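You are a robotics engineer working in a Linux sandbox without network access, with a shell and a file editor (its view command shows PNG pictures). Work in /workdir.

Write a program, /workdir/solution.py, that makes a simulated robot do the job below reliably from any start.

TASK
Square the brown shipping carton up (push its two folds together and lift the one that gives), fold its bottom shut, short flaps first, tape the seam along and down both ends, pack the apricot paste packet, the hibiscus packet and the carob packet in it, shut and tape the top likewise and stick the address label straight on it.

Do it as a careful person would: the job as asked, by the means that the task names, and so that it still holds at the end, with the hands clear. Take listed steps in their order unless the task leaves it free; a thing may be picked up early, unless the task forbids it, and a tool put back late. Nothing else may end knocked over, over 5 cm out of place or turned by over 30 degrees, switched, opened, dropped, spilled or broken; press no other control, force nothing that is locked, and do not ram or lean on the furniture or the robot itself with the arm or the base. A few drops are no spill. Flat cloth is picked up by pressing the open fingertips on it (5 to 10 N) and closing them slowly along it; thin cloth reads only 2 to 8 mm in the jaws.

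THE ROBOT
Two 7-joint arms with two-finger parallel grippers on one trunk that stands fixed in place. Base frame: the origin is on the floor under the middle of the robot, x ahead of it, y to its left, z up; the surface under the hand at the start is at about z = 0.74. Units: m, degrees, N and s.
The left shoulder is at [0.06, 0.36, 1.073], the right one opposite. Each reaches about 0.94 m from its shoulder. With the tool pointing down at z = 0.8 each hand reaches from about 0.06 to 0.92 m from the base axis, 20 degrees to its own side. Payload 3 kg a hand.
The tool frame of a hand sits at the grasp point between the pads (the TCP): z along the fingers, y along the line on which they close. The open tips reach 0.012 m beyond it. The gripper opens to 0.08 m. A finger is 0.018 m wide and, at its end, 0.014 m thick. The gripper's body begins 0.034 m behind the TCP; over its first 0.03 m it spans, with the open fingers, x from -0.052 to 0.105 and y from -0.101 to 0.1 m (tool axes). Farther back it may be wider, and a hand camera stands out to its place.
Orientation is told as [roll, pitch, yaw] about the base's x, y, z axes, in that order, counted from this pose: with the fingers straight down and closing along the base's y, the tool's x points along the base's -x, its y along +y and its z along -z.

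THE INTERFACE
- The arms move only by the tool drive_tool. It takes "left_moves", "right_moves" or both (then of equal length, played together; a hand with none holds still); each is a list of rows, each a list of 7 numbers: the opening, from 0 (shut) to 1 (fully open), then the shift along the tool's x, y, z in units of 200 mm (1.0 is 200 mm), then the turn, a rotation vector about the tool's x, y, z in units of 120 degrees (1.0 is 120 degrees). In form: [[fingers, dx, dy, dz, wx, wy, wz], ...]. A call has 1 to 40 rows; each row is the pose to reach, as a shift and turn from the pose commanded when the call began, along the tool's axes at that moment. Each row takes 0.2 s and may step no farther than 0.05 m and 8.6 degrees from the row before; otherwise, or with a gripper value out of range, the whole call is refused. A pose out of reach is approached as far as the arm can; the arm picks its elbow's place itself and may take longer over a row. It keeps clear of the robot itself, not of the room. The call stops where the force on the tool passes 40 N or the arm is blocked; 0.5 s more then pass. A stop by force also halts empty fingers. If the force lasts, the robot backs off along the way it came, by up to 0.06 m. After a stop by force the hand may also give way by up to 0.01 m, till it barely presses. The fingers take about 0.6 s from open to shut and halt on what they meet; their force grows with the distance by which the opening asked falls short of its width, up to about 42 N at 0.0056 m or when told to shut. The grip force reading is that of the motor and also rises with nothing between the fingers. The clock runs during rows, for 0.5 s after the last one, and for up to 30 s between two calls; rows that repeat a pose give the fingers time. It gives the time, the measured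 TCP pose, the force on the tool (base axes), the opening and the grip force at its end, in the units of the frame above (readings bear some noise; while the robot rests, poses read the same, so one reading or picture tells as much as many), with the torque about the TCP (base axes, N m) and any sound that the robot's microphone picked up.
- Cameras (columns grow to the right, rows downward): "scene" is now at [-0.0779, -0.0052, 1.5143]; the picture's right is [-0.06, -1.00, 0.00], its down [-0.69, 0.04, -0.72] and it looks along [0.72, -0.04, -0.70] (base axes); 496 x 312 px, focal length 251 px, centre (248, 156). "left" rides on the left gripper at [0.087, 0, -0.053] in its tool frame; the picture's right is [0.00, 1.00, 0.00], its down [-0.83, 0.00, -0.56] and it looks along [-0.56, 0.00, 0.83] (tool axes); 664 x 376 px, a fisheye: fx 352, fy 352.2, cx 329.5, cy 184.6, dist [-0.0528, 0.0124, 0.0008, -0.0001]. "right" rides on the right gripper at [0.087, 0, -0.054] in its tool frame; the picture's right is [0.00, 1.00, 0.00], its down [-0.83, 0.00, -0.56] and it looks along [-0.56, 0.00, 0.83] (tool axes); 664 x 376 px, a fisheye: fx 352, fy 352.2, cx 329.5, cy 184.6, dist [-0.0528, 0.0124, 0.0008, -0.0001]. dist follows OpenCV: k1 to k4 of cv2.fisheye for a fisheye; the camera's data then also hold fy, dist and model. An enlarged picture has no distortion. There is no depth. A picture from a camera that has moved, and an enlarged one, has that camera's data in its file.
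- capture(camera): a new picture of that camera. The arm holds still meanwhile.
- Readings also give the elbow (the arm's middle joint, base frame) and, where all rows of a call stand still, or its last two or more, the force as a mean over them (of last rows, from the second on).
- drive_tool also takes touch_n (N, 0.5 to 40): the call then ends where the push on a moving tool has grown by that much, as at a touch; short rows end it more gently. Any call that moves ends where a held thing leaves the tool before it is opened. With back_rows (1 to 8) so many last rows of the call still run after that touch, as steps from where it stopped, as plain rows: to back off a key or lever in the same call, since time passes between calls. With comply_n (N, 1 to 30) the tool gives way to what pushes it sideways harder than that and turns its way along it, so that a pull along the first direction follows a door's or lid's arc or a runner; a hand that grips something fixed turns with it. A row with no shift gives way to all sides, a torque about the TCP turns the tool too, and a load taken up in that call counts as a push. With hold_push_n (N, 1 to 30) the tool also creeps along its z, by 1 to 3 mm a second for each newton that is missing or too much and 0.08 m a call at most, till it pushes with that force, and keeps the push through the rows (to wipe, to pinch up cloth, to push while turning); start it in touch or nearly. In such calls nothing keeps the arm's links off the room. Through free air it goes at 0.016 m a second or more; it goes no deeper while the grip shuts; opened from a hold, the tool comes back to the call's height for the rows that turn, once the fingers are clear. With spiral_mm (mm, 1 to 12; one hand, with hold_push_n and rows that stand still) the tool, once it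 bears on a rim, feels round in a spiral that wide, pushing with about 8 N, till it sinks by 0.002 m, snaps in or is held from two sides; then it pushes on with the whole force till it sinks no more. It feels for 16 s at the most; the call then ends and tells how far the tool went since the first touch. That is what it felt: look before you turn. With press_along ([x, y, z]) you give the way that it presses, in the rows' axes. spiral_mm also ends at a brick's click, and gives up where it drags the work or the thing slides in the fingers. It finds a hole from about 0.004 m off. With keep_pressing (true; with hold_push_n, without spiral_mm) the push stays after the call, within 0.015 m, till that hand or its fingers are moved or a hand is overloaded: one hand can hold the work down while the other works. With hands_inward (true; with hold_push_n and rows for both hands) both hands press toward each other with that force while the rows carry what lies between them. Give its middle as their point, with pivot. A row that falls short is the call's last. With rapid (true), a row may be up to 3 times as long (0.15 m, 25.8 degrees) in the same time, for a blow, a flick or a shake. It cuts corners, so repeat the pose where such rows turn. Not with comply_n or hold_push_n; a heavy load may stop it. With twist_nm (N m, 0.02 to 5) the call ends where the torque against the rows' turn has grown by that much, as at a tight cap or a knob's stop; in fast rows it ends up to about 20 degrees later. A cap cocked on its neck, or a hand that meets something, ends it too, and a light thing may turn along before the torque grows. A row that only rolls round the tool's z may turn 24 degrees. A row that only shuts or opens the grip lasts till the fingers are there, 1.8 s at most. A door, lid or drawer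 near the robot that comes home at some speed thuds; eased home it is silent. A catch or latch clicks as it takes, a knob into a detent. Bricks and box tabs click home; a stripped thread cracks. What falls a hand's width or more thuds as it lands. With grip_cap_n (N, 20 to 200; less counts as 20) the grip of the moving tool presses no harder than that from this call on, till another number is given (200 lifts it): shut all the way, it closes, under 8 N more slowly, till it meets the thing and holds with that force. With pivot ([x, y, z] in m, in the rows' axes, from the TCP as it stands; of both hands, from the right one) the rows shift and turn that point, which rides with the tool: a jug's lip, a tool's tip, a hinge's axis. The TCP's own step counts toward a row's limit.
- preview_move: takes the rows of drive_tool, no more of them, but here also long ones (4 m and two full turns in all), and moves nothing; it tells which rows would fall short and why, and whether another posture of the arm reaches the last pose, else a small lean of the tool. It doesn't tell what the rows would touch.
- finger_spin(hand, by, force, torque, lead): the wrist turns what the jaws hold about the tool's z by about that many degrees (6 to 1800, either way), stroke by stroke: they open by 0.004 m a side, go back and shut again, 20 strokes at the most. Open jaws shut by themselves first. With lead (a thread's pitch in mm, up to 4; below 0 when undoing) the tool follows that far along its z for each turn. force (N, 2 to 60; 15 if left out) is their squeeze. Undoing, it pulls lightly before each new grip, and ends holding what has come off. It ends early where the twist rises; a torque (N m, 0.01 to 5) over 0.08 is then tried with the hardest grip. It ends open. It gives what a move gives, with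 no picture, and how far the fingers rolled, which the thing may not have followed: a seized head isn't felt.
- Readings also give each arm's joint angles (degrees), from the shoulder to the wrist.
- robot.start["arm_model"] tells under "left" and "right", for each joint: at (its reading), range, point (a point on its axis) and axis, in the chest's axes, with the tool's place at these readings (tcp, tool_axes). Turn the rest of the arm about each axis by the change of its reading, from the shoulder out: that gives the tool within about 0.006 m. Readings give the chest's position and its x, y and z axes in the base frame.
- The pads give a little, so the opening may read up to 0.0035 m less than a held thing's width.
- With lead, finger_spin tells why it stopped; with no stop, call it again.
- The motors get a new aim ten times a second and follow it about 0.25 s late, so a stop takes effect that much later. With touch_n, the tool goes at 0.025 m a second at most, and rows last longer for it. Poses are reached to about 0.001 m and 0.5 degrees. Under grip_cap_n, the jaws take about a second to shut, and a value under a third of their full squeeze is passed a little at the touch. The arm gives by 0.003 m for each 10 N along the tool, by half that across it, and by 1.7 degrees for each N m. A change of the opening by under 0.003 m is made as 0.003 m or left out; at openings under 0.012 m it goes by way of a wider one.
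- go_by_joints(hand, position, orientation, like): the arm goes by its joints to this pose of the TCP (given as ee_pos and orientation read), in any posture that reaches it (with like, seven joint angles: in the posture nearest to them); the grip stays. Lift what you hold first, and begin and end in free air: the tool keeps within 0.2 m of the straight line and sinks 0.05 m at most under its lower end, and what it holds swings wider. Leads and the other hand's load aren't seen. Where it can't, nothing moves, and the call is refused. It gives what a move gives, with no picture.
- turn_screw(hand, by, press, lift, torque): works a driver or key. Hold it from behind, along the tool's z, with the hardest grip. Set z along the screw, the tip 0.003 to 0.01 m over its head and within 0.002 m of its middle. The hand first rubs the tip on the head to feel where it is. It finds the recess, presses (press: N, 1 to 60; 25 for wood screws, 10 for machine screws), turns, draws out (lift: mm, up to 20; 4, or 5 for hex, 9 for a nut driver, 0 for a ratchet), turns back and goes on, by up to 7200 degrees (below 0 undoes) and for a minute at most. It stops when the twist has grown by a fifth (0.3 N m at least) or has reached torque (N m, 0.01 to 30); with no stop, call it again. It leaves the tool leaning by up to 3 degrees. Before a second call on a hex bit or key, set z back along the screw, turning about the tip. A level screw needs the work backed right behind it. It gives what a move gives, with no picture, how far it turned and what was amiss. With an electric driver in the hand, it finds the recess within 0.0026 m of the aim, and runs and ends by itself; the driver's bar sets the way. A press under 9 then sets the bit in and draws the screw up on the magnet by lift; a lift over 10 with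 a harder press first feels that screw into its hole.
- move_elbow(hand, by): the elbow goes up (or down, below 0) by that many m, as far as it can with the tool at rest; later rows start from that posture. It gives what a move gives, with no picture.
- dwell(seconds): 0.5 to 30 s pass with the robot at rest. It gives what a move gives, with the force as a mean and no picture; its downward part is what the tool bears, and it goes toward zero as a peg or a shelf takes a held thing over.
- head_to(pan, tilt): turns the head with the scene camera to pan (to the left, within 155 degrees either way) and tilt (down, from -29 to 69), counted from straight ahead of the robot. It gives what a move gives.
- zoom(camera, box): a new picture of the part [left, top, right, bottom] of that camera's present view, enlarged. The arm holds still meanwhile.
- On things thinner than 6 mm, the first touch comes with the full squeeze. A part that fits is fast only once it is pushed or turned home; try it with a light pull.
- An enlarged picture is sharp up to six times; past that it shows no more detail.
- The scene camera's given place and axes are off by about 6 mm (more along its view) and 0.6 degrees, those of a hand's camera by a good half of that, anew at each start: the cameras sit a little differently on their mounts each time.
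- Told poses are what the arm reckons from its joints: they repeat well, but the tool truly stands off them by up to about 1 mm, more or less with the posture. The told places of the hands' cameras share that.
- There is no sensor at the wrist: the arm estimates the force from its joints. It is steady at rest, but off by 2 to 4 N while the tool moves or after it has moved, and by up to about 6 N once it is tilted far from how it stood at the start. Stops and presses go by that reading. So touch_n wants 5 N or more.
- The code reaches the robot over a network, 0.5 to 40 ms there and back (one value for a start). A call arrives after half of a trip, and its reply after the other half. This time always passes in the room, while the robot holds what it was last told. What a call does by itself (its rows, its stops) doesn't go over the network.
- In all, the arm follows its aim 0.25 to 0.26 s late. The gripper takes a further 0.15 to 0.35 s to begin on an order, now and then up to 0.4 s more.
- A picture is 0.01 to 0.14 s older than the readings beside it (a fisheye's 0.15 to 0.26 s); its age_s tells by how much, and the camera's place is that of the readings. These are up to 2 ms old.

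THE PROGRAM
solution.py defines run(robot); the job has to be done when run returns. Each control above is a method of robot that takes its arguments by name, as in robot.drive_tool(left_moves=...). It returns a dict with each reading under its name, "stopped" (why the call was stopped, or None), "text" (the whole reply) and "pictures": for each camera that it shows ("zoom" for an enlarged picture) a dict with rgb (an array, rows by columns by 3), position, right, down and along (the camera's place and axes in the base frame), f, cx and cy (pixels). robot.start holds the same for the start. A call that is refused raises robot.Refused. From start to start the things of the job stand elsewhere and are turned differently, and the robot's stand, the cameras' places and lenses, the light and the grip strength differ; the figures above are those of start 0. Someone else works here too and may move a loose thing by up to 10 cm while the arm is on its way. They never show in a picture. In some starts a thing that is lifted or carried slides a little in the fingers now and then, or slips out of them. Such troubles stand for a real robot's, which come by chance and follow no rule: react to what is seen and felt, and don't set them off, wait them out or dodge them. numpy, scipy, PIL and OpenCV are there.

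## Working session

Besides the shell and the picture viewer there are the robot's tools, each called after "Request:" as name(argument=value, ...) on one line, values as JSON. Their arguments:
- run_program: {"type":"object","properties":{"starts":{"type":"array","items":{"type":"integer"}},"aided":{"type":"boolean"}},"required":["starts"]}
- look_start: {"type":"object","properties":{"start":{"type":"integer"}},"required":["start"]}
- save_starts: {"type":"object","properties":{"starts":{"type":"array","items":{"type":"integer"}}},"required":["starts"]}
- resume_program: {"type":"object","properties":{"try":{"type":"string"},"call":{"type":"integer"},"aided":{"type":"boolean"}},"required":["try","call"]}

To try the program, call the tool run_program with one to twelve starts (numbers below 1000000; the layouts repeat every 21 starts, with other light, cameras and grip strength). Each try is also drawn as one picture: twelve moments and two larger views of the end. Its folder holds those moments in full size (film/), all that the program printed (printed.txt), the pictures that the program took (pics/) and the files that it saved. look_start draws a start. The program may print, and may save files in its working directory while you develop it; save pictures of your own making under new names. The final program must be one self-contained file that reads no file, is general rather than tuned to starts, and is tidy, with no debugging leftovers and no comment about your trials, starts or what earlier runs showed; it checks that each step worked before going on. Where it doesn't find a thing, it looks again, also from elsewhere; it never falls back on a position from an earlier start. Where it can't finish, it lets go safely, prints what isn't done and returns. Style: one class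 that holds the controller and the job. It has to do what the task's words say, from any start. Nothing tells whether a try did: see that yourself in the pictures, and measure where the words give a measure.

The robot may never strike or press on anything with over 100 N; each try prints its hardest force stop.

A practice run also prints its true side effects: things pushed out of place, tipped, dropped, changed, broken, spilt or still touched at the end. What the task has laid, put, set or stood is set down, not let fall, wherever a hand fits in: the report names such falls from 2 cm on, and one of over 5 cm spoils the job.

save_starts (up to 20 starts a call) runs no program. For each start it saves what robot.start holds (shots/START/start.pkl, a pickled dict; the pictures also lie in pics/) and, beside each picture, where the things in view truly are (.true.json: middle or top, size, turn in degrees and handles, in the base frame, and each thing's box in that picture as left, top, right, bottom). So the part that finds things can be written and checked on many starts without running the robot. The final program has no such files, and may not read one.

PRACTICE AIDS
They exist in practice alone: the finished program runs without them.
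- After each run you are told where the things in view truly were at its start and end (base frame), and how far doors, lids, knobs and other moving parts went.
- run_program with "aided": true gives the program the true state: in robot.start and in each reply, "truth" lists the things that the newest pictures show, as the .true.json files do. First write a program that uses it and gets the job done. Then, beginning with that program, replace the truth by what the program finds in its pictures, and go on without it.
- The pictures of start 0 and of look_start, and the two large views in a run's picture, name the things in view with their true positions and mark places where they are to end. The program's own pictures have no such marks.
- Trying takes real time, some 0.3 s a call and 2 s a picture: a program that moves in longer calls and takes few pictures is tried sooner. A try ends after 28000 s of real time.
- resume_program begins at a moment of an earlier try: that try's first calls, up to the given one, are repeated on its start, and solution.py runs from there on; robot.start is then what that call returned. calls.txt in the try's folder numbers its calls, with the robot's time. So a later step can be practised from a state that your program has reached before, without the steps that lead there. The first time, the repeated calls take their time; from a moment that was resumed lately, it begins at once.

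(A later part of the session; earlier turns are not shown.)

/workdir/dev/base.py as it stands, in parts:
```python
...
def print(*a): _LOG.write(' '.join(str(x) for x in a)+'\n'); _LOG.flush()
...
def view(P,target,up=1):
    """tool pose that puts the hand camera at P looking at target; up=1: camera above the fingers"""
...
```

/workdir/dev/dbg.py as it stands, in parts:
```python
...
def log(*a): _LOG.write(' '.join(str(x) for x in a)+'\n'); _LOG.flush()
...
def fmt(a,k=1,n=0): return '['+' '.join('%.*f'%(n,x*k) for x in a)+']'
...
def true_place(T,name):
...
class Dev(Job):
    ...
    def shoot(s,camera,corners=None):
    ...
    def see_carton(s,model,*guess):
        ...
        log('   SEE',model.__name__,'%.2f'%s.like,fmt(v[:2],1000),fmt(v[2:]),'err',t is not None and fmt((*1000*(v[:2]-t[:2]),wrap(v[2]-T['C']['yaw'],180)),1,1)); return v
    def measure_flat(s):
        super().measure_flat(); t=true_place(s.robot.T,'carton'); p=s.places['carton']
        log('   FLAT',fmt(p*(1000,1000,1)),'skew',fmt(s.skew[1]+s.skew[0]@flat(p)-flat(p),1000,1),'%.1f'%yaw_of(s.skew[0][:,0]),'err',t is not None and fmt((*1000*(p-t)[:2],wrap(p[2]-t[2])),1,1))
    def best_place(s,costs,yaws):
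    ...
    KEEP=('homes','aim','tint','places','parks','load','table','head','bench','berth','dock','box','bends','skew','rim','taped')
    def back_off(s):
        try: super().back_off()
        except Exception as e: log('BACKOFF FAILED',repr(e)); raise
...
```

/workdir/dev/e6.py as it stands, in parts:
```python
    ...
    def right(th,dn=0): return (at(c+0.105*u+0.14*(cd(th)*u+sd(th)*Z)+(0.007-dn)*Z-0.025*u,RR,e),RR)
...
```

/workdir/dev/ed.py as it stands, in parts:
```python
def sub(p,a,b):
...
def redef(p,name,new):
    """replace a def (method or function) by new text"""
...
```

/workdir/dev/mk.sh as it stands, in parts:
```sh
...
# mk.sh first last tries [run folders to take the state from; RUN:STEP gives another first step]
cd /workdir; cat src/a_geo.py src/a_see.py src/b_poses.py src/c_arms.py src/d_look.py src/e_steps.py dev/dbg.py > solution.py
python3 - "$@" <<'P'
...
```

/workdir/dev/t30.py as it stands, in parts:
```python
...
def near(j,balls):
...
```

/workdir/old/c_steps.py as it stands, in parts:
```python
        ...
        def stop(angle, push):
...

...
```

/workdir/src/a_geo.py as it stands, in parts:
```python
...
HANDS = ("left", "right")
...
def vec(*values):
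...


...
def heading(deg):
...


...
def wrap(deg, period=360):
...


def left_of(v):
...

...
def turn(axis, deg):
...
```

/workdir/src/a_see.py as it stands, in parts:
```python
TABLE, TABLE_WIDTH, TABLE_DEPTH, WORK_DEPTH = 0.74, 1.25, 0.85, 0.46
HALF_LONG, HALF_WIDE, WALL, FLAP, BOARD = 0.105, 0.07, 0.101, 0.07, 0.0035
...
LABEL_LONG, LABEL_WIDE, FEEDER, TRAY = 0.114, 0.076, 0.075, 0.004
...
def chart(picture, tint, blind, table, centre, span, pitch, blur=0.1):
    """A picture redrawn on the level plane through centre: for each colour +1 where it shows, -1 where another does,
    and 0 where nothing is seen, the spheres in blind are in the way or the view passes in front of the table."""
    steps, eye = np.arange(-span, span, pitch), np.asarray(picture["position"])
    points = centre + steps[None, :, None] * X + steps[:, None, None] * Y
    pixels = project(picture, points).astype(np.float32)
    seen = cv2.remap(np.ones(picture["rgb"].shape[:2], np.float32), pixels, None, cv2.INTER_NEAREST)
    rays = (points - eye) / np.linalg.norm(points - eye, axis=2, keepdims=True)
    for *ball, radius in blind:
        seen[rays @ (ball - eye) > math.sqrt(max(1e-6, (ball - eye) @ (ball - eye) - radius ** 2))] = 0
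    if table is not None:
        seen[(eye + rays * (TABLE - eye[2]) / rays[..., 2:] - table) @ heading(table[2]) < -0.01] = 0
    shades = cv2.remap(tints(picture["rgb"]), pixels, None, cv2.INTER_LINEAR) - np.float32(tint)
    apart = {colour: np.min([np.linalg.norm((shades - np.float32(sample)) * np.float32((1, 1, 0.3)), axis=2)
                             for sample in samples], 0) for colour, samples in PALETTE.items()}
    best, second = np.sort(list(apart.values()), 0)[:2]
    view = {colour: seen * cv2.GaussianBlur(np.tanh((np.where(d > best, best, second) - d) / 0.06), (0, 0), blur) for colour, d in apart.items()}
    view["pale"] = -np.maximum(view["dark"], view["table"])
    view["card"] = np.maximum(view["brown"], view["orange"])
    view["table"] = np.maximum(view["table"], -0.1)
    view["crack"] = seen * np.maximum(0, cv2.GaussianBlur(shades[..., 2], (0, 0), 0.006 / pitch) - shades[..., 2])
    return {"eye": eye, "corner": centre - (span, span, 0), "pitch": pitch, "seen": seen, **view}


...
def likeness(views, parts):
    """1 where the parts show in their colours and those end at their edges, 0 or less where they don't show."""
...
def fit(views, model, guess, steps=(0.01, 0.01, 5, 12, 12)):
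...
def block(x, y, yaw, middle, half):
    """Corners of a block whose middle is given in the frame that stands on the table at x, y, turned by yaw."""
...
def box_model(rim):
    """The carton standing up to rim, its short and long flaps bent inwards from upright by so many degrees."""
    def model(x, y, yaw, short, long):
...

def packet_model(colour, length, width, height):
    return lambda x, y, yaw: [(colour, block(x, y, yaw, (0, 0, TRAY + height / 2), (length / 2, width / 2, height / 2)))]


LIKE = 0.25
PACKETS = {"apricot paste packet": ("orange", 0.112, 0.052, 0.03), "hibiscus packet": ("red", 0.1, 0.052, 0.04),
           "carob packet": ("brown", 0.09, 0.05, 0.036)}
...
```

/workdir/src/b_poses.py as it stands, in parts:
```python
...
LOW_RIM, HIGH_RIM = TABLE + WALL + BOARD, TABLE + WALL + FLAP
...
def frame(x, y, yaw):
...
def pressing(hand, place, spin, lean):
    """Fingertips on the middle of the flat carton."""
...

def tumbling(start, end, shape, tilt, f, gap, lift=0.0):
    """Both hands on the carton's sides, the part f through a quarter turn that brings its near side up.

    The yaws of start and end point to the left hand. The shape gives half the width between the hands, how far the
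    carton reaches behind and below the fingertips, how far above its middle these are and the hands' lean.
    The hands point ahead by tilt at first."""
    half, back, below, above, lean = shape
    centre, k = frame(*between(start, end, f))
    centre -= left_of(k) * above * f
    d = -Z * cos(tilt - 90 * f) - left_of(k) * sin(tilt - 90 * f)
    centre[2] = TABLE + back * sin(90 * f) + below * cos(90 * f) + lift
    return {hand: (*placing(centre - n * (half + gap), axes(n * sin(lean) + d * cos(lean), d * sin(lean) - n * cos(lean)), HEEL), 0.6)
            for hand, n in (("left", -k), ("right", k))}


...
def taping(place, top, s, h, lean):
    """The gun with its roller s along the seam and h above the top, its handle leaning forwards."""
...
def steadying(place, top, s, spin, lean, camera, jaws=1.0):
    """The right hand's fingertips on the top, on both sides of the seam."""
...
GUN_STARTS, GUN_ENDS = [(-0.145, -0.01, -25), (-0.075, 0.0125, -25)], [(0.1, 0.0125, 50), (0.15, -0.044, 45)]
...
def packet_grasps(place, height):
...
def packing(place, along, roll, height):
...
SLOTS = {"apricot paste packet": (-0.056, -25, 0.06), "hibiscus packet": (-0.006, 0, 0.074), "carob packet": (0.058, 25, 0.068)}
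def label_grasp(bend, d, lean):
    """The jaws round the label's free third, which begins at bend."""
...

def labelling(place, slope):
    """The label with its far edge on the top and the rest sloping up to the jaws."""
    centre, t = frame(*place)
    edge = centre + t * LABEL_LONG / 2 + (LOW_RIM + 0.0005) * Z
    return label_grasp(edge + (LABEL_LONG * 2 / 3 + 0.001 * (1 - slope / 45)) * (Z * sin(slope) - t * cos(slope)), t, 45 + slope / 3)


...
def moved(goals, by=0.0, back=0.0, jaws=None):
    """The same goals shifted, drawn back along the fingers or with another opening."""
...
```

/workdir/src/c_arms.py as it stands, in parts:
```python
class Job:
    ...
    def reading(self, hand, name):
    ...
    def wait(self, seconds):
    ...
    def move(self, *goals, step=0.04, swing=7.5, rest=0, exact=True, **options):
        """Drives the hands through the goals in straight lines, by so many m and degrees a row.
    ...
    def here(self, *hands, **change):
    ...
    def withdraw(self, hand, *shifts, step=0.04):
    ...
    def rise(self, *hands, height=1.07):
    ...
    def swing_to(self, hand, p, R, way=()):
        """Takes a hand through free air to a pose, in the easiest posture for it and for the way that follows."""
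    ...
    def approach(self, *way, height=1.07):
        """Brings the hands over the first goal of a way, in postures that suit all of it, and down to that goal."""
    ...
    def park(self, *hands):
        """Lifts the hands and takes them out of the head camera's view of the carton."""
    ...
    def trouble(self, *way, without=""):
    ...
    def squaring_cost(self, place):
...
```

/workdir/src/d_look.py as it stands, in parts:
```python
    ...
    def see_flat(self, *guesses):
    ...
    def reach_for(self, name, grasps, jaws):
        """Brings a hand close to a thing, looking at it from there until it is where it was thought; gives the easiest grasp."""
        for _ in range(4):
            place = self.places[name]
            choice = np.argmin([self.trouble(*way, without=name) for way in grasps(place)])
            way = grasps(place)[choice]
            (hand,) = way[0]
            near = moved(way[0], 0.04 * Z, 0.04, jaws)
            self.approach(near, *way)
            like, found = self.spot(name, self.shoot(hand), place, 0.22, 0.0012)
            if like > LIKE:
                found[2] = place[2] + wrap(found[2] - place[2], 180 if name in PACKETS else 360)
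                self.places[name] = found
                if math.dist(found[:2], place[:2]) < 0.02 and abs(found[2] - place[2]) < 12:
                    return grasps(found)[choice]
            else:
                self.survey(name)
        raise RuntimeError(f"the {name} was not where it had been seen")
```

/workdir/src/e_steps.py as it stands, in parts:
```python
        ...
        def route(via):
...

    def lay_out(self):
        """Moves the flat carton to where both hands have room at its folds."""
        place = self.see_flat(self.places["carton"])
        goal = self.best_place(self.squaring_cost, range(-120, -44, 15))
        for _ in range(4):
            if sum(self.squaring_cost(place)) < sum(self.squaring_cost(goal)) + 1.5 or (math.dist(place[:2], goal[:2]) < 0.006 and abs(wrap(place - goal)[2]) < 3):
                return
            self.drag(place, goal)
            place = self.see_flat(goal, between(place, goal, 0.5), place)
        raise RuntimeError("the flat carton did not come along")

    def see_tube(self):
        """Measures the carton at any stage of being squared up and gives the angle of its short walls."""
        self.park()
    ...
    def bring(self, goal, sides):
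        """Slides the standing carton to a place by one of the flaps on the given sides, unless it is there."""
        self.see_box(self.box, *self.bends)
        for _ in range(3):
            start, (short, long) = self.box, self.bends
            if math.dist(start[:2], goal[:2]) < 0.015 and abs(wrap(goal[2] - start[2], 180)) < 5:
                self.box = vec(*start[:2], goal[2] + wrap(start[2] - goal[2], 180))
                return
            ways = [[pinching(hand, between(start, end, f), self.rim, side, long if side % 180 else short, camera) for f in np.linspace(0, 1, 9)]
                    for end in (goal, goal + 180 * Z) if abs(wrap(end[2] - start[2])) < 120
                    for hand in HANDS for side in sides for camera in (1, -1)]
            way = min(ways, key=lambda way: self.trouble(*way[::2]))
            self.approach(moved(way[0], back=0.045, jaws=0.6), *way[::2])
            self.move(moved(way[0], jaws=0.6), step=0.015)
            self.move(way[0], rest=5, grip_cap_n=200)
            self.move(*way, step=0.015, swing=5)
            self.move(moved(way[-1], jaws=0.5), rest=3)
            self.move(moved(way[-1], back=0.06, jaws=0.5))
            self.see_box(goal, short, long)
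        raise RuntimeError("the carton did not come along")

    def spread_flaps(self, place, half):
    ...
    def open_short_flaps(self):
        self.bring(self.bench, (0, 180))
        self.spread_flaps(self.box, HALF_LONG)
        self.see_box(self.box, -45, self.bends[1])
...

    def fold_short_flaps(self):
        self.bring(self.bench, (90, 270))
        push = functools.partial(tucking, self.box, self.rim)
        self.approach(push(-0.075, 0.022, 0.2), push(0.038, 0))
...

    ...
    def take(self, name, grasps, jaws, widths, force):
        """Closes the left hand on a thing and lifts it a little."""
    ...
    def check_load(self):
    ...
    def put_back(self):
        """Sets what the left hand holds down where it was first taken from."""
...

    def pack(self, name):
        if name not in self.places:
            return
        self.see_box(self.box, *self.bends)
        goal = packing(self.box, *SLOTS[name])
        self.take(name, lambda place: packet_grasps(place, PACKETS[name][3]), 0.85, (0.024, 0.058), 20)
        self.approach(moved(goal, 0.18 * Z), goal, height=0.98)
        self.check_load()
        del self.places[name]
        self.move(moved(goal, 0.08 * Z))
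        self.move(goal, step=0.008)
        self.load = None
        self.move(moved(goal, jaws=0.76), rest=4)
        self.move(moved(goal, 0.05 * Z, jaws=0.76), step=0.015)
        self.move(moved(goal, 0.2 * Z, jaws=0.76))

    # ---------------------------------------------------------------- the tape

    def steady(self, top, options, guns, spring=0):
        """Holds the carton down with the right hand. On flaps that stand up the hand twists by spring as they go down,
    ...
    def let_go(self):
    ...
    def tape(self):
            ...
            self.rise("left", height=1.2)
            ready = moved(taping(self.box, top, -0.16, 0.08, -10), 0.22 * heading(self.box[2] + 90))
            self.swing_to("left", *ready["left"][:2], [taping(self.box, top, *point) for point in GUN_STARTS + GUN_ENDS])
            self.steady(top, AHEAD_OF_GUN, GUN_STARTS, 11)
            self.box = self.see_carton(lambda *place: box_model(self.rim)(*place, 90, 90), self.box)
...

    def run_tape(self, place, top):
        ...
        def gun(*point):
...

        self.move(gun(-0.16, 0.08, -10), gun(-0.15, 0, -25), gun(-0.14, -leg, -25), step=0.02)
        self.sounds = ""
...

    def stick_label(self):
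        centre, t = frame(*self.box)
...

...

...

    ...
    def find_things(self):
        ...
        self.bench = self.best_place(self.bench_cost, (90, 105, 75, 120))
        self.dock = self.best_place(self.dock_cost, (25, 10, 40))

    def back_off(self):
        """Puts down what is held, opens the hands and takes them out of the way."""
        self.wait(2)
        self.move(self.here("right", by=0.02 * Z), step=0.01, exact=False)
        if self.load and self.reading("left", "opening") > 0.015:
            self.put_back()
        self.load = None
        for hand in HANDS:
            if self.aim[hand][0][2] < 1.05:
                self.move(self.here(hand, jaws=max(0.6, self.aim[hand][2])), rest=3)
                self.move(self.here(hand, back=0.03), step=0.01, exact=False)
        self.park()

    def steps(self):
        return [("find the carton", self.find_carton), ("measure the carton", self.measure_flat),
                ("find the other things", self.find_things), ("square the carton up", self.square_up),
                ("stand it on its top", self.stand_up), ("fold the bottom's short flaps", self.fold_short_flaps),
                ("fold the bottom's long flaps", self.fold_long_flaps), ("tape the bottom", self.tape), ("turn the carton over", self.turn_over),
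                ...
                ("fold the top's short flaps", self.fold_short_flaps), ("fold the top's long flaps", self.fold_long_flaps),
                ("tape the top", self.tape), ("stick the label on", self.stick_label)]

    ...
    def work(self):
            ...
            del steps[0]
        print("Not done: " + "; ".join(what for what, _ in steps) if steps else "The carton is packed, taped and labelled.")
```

View /workdir/tmp/m.png

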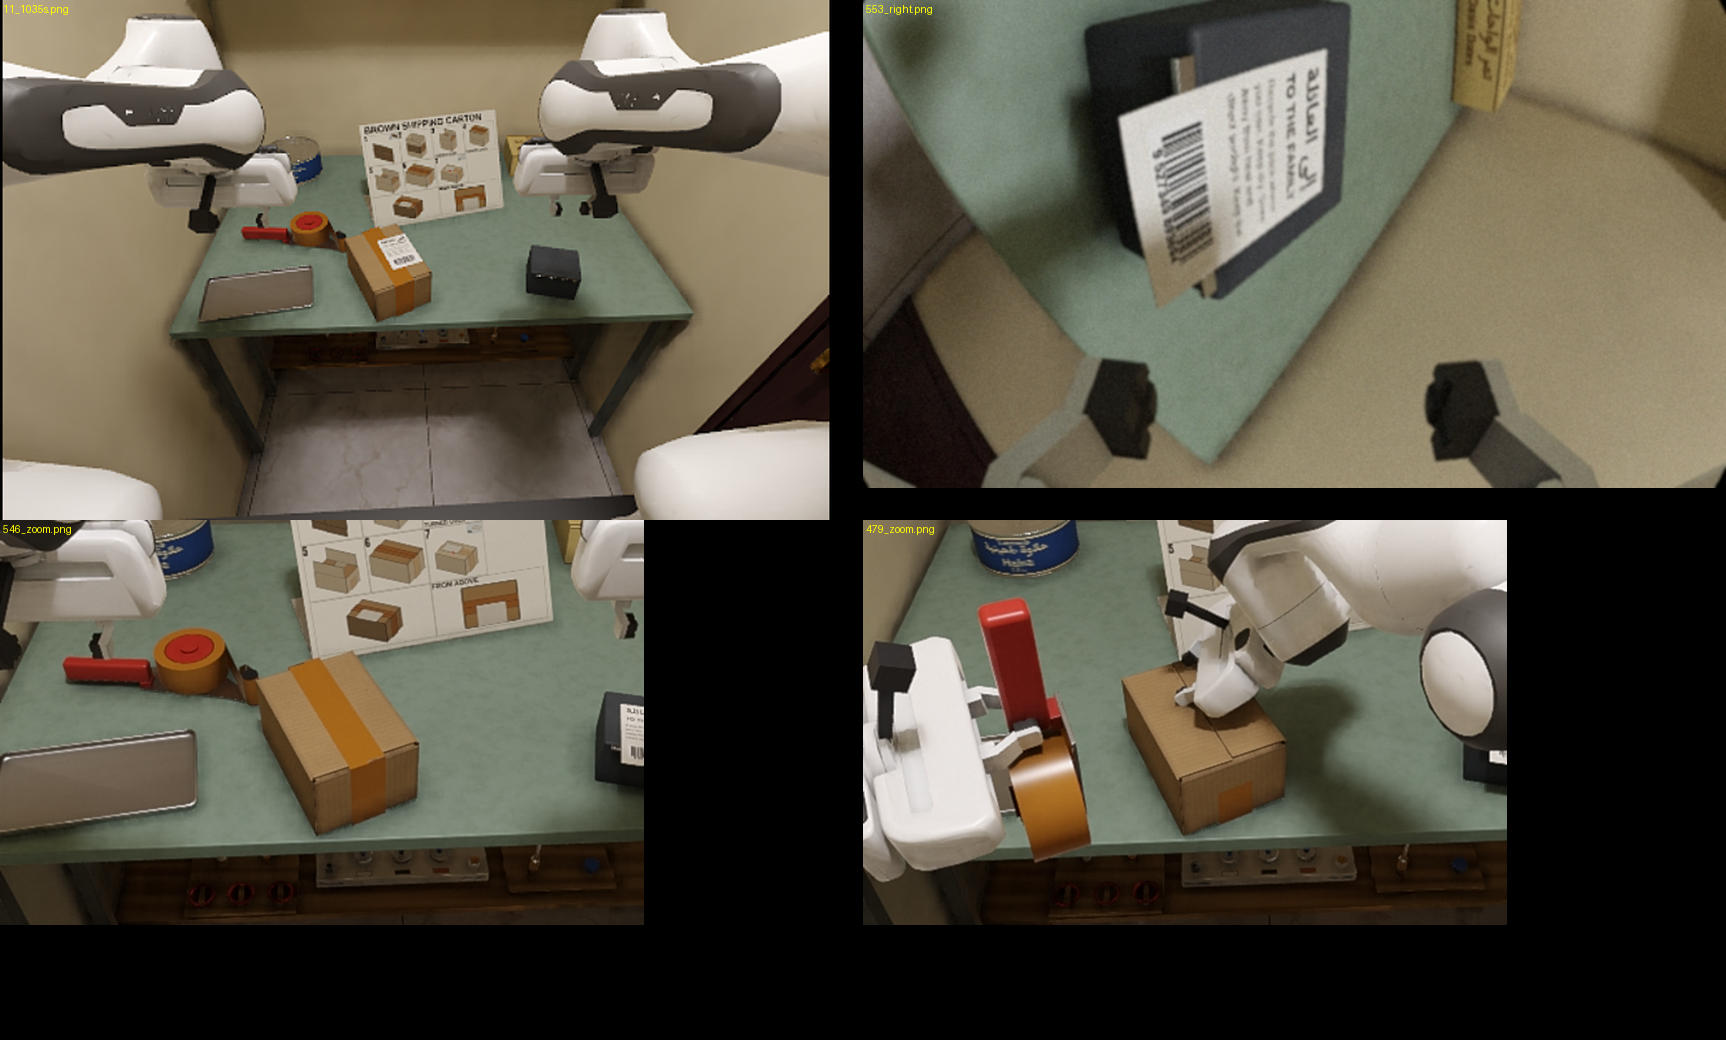

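View /workdir/runs/065_start7/film.png

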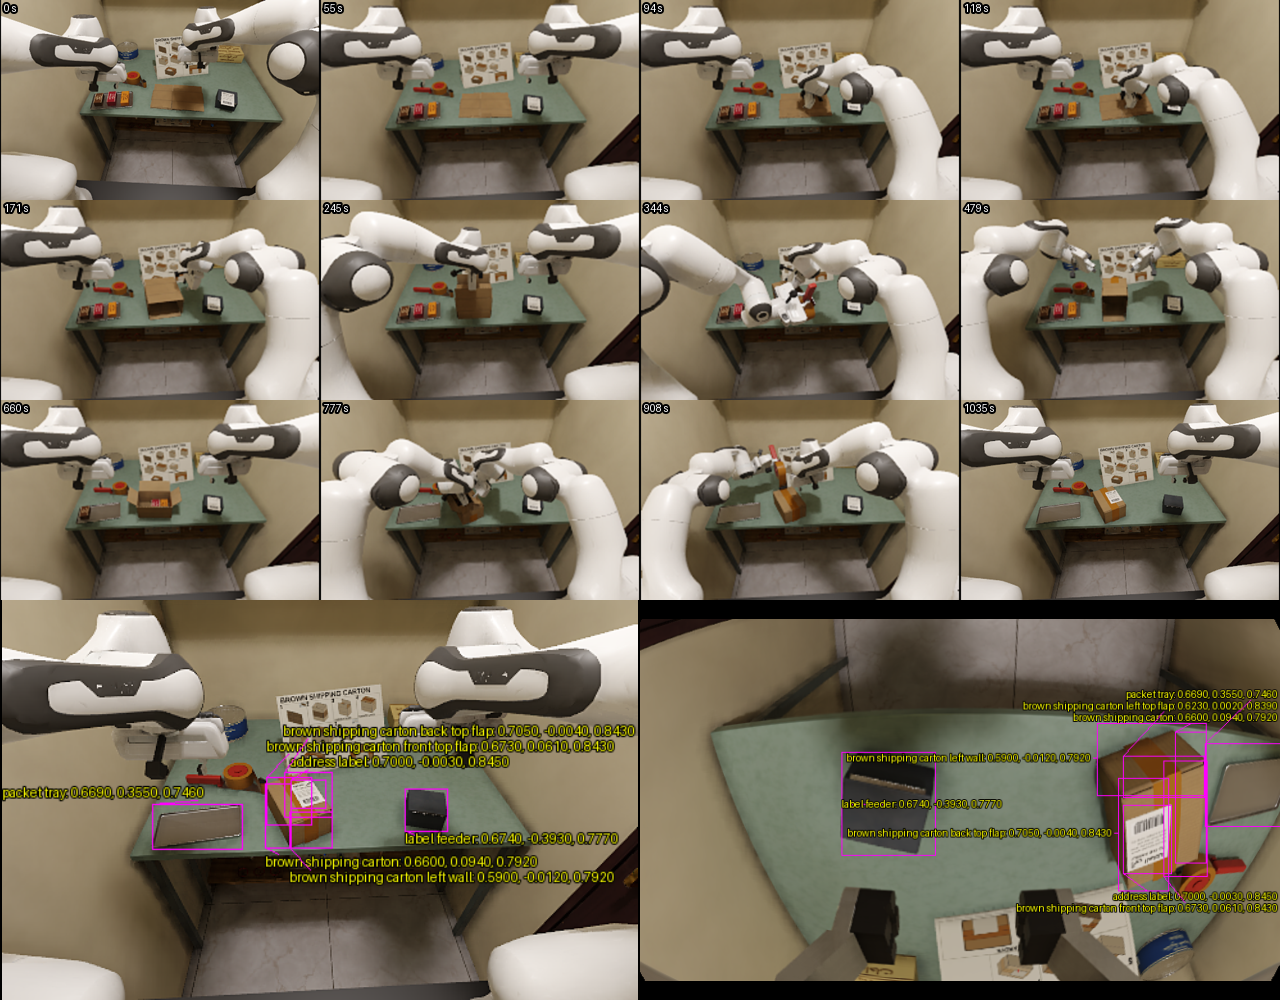

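```bash
cd /workdir; cat > tmp/p.py <<'E'
exec(open('/workdir/dev/ed.py').read())
S='src/e_steps.py'
redef(S,'drag','''
    def drag(self, places):
        """Presses on the flat carton and draws it along the table through the places."""
        ways = [[pressing(hand, place, spin, lean) for place in places] for hand in HANDS for spin in (0, 90, 180, 270) for lean in (0, 25)]
        way = min(ways, key=lambda way: self.trouble(*way[::2]))
        self.approach(moved(way[0], 0.025 * Z), *way)
        self.move(way[0], step=0.003)
        self.move(*way, step=0.006, swing=3)
        self.move(moved(way[-1], 0.04 * Z), step=0.01)
''')
redef(S,'lay_out','''
    def lay_out(self):
        """Moves the flat carton to where both hands have room at its folds, looking at it after each part of a long turn."""
        place = self.see_flat(self.places["carton"])
        goal = self.best_place(self.squaring_cost, range(-120, -44, 15))
        for _ in range(7):
            if sum(self.squaring_cost(place)) < sum(self.squaring_cost(goal)) + 1.5 or near(place, goal, 0.005, 3):
                return
            stops = [stop for stop in self.route(place, goal) if abs(wrap(stop[2] - place[2])) < 65]
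            self.drag(stops)
            place = self.see_flat(stops[-1], stops[len(stops) // 2], place)
        raise RuntimeError("the flat carton did not come along")
''')
sub('src/b_poses.py','''def tumbling(''','''def near(place, other, distance, angle, period=360):
    return math.dist(place[:2], other[:2]) < distance and abs(wrap(place[2] - other[2], period)) < angle


def tumbling(''')
sub(S,'if math.dist(start[:2], goal[:2]) < 0.015 and abs(wrap(goal[2] - start[2], 180)) < 5:','if near(start, goal, 0.015, 5, 180):')
sub('src/d_look.py','''            near = moved(way[0], 0.04 * Z, 0.04, jaws)
            self.approach(near, *way)''','''            self.approach(moved(way[0], 0.04 * Z, 0.04, jaws), *way)''')
sub('src/d_look.py','if math.dist(found[:2], place[:2]) < 0.02 and abs(found[2] - place[2]) < 12:','if near(found, place, 0.02, 12):')
redef('src/d_look.py','see_box','''
    def measure_box(self, place, short, long):
        """Measures the standing carton; the arguments tell where it is expected and how its flaps are bent."""
        values = self.see_carton(box_model(self.rim), (*place, short, long))
        self.box, self.bends = values[:3], values[3:]

    def see_box(self, place, short, long):
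        self.park()
        self.measure_box(place, short, long)

    def see_label(self, model, place, height):
        """How like a model the head's picture is round a place, and the place that fits best."""
        shot = self.shoot("scene", block(*place, (0, 0, height), (0.14, 0.14, 0.04)))
        views = [chart(*shot, vec(*place[:2], TABLE + height), 0.15, 0.0012, blur=1.5)]
        found = fit(views, model, place, (0.005, 0.005, 3))
        return likeness(views, model(*found)), found
''')
sub(S,'''        self.bring(self.bench, (0, 180))
        self.spread_flaps(self.box, HALF_LONG)''','''        self.bring(self.berth, (0, 180))
        self.spread_flaps(self.box, HALF_LONG)''')
sub(S,'''        self.bring(self.bench, (90, 270))
        push = functools.partial(tucking''','''        self.bring(self.bench if self.rim == HIGH_RIM else self.berth, (90, 270))
        push = functools.partial(tucking''')
sub(S,'''        self.dock = self.best''','''        self.berth = self.best_place(self.berth_cost, (90, 105, 75, 120))
        self.dock = self.best''')
redef(S,'pack','''
    def pack(self, name):
        if name in self.places:
            self.park("right")
            self.take(name, lambda place: packet_grasps(place, PACKETS[name][3]), 0.85, (0.024, 0.058), 20)
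            self.rise("left", height=0.98)
            self.check_load()
            self.measure_box(self.box, *self.bends)
            goal = packing(self.box, *SLOTS[name])
            self.approach(moved(goal, 0.18 * Z), goal, height=0.98)
            self.move(moved(goal, 0.08 * Z))
            self.move(goal, step=0.008)
            self.check_load()
            self.load = None
            del self.places[name]
            self.move(moved(goal, jaws=0.76), rest=4)
            self.withdraw("left", 0.05 * Z, step=0.015)
            self.withdraw("left", 0.15 * Z)
''')
sub(S,'''            ready = moved(taping(self.box, top, -0.16, 0.08, -10), 0.22 * heading(self.box[2] + 90))
            self.swing_to("left", *ready["left"][:2], [taping(self.box, top, *point) for point in GUN_STARTS + GUN_ENDS])
''','''            high, low = (moved(taping(self.box, top, -0.16, *point), 0.22 * heading(self.box[2] + 90)) for point in ((0.08, -10), (0, -25)))
            self.swing_to("left", *high["left"][:2], [low, *(taping(self.box, top, *point) for point in GUN_STARTS + GUN_ENDS)])
            self.move(low, step=0.02)
''')
sub(S,'''self.move(gun(-0.16, 0.08, -10), gun(-0.15, 0, -25), gun(-0.14, -leg, -25), step=0.02)''','''self.move(gun(-0.16, 0, -25), gun(-0.14, -leg, -25), step=0.02)''')
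redef(S,'stick_label','''
    def peel_label(self):
        """Takes the label by its free end and lifts it off the feeder."""
        goal, lifted = self.reach_for("label", label_grasps, 0.8)
        d = heading(self.places["label"][2])
        self.move(moved(goal, -0.04 * d, jaws=0.8), step=0.02)
        self.move(moved(goal, jaws=0.8), step=0.008)
        self.move(goal, rest=5, grip_cap_n=200)
        self.move(*(moved(goal, f * d + h * Z) for f, h in ((0.002, 0.015), (0.012, 0.04), (0.03, 0.075))), lifted, step=0.005)
        self.load, self.homes["label"] = "label", (goal, lifted)
        self.park()
        if self.see_label(label_model, self.places["label"], FEEDER)[0] > LIKE:
            self.load = None
            raise RuntimeError("the label stayed on the feeder")

    def stick_label(self):
        """Lays the label beside the seam, its far edge first, and presses it on."""
        self.see_box(self.box, 90, 90)
        centre, t = frame(*self.box)
        place = vec(*(centre - 0.004 * t - 0.028 * left_of(t))[:2], self.box[2])
        if self.load:
            way = [labelling(place, slope) for slope in range(45, -1, -9)]
            self.approach(moved(way[0], 0.05 * Z), *way)
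            self.move(moved(way[0], 0.008 * Z), step=0.015)
            self.load = None
            self.move(*way, moved(way[-1], -0.002 * Z), step=0.003)
            self.move(moved(way[-1], 0.001 * Z, jaws=0.16), rest=3)
            self.move(self.here("right", back=0.025), step=0.003)
            self.withdraw("right", 0.06 * Z, step=0.01)
        ways = [[steadying(place, LOW_RIM + 0.0005, s, 0, lean, -1, 0.45) for s in (0.045, 0.02, 0, -0.025, -0.047)] for lean in (0, 20, 40)]
        way = min(ways, key=lambda way: self.trouble(*way))
        self.approach(moved(way[0], 0.05 * Z), *way, height=0.95)
        for k, dab in enumerate(way):
            self.move(moved(dab, (0.04 if k > 2 else 0.012) * Z), step=0.015)
            self.move(moved(dab, -0.003 * Z), moved(dab, 0.012 * Z), step=0.006)
        self.park()
        like, found = self.see_label(stuck_label_model, place, WALL + BOARD)
        if like < LIKE or not near(found, place, 0.025, 7):
            raise RuntimeError("the label does not lie straight on the top")
''')
sub('src/b_poses.py','''def labelling(''','''def label_grasps(place):
    middle, d = frame(*place)
    goal = label_grasp(middle - d * LABEL_LONG / 6 + (TABLE + FEEDER) * Z, d, 55)
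    return [[goal, moved(goal, 0.02 * d + 0.13 * Z)]]


def labelling(''')
sub('src/a_see.py','''def packet_model(''','''def stuck_label_model(x, y, yaw):
    return [("blank", block(x, y, yaw, (0, 0, WALL + BOARD), (LABEL_LONG / 2, LABEL_WIDE / 2, 0)))]


def packet_model(''')
sub('src/a_see.py','''    view["table"] = np.maximum(view["table"], -0.1)''','''    view["blank"] = -np.maximum(view["card"], view["table"])
    view["table"] = np.maximum(view["table"], -0.1)''')
redef(S,'back_off','''
    def back_off(self):
        """Takes the hands out of the way and puts down what the left one holds; the label stays in the right."""
        self.wait(2)
        if self.load == "tape gun" and self.aim["right"][0][2] < 1.0:
            self.let_go()
            self.park("right")
        if self.load not in (None, "label"):
            if self.reading("left", "opening") > 0.015:
                self.put_back()
            self.load = None
        for hand in HANDS:
            if self.aim[hand][0][2] < 1.05:
                self.move(self.here(hand, jaws=0.0 if self.load else max(0.6, self.aim[hand][2])), rest=3)
                self.move(self.here(hand, back=0.03), step=0.01, exact=False)
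        self.park()
''')
sub(S,'''("tape the top", self.tape), ("stick the label on", self.stick_label)]''','''("tape the top", self.tape), ("peel the label off", self.peel_label), ("stick the label on", self.stick_label)]''')
sub(S,'''        print("Not done: "''','''        if self.load:
            with contextlib.suppress(RuntimeError, self.robot.Refused):
                self.put_back()
                self.park()
        print("Not done: "''')
sub('dev/dbg.py','''    def measure_flat(s):''','''    def see_label(s,model,place,height):
        like,p=super().see_label(model,place,height); t=true_place(s.robot.T,'label')
        log('   LABEL',model.__name__,'%.2f'%like,'off',fmt((p-place)*(1000,1000,1),1,1),'true off',t is not None and fmt((*1000*(t-place)[:2],wrap(t[2]-place[2],180)),1,1)); return like,p
    def measure_flat(s):''')
E
python3 tmp/p.py; dev/mk.sh 0 99 3; grep -n "near" src/*.py | head -20
```

```text
src/a_geo.py:143:    """How awkward postures are: elbow swung out, joints near their ends, arm stretched, wrist straight."""
src/a_see.py:100:    """The values near a guess at which a cost is least."""
src/a_see.py:154:    """The slots between the upper layer's flaps: they lie nearer to the fold that stays on the table."""
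src/b_poses.py:44:def near(place, other, distance, angle, period=360):
src/b_poses.py:49:    """Both hands on the carton's sides, the part f through a quarter turn that brings its near side up.
src/c_arms.py:88:                nearest = ((q * q).sum(1) - 2 * last[2] @ q.T).argmin(1)
src/c_arms.py:90:                q, strain = q[nearest], strain[nearest] + (np.clip(abs(q[nearest] - last[2]).max(1) - usual, 0, None) / 8) ** 2
src/d_look.py:71:                    near = [other for like, other in sightings if like > 0.7 * best and math.dist(other[:2], place[:2]) < 0.03]
src/d_look.py:72:                    self.places[name] = vec(*np.mean(near, 0)[:2], place[2])
src/d_look.py:85:        """The carton's place and shape in the head's picture, near one of the guesses or wherever it has got to."""
src/d_look.py:151:                if near(found, place, 0.02, 12):
src/e_steps.py:22:            if sum(self.squaring_cost(place)) < sum(self.squaring_cost(goal)) + 1.5 or near(place, goal, 0.005, 3):
src/e_steps.py:74:        """Takes the carton between the hands, turns its near side up and sets it down on the bench."""
src/e_steps.py:100:            if near(start, goal, 0.015, 5, 180):
src/e_steps.py:263:        """Rolls the gun up the near end, along the seam and down the far end, and tips it there to cut the tape."""
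src/e_steps.py:370:        if like < LIKE or not near(found, place, 0.025, 7):
```

```bash
cd /workdir; sed -i 's/                    near = \[other for like/                    alike = [other for like/; s/vec(\*np.mean(near, 0)/vec(*np.mean(alike, 0)/' src/d_look.py; dev/mk.sh 0 99 3
```

```text
(no output)
```

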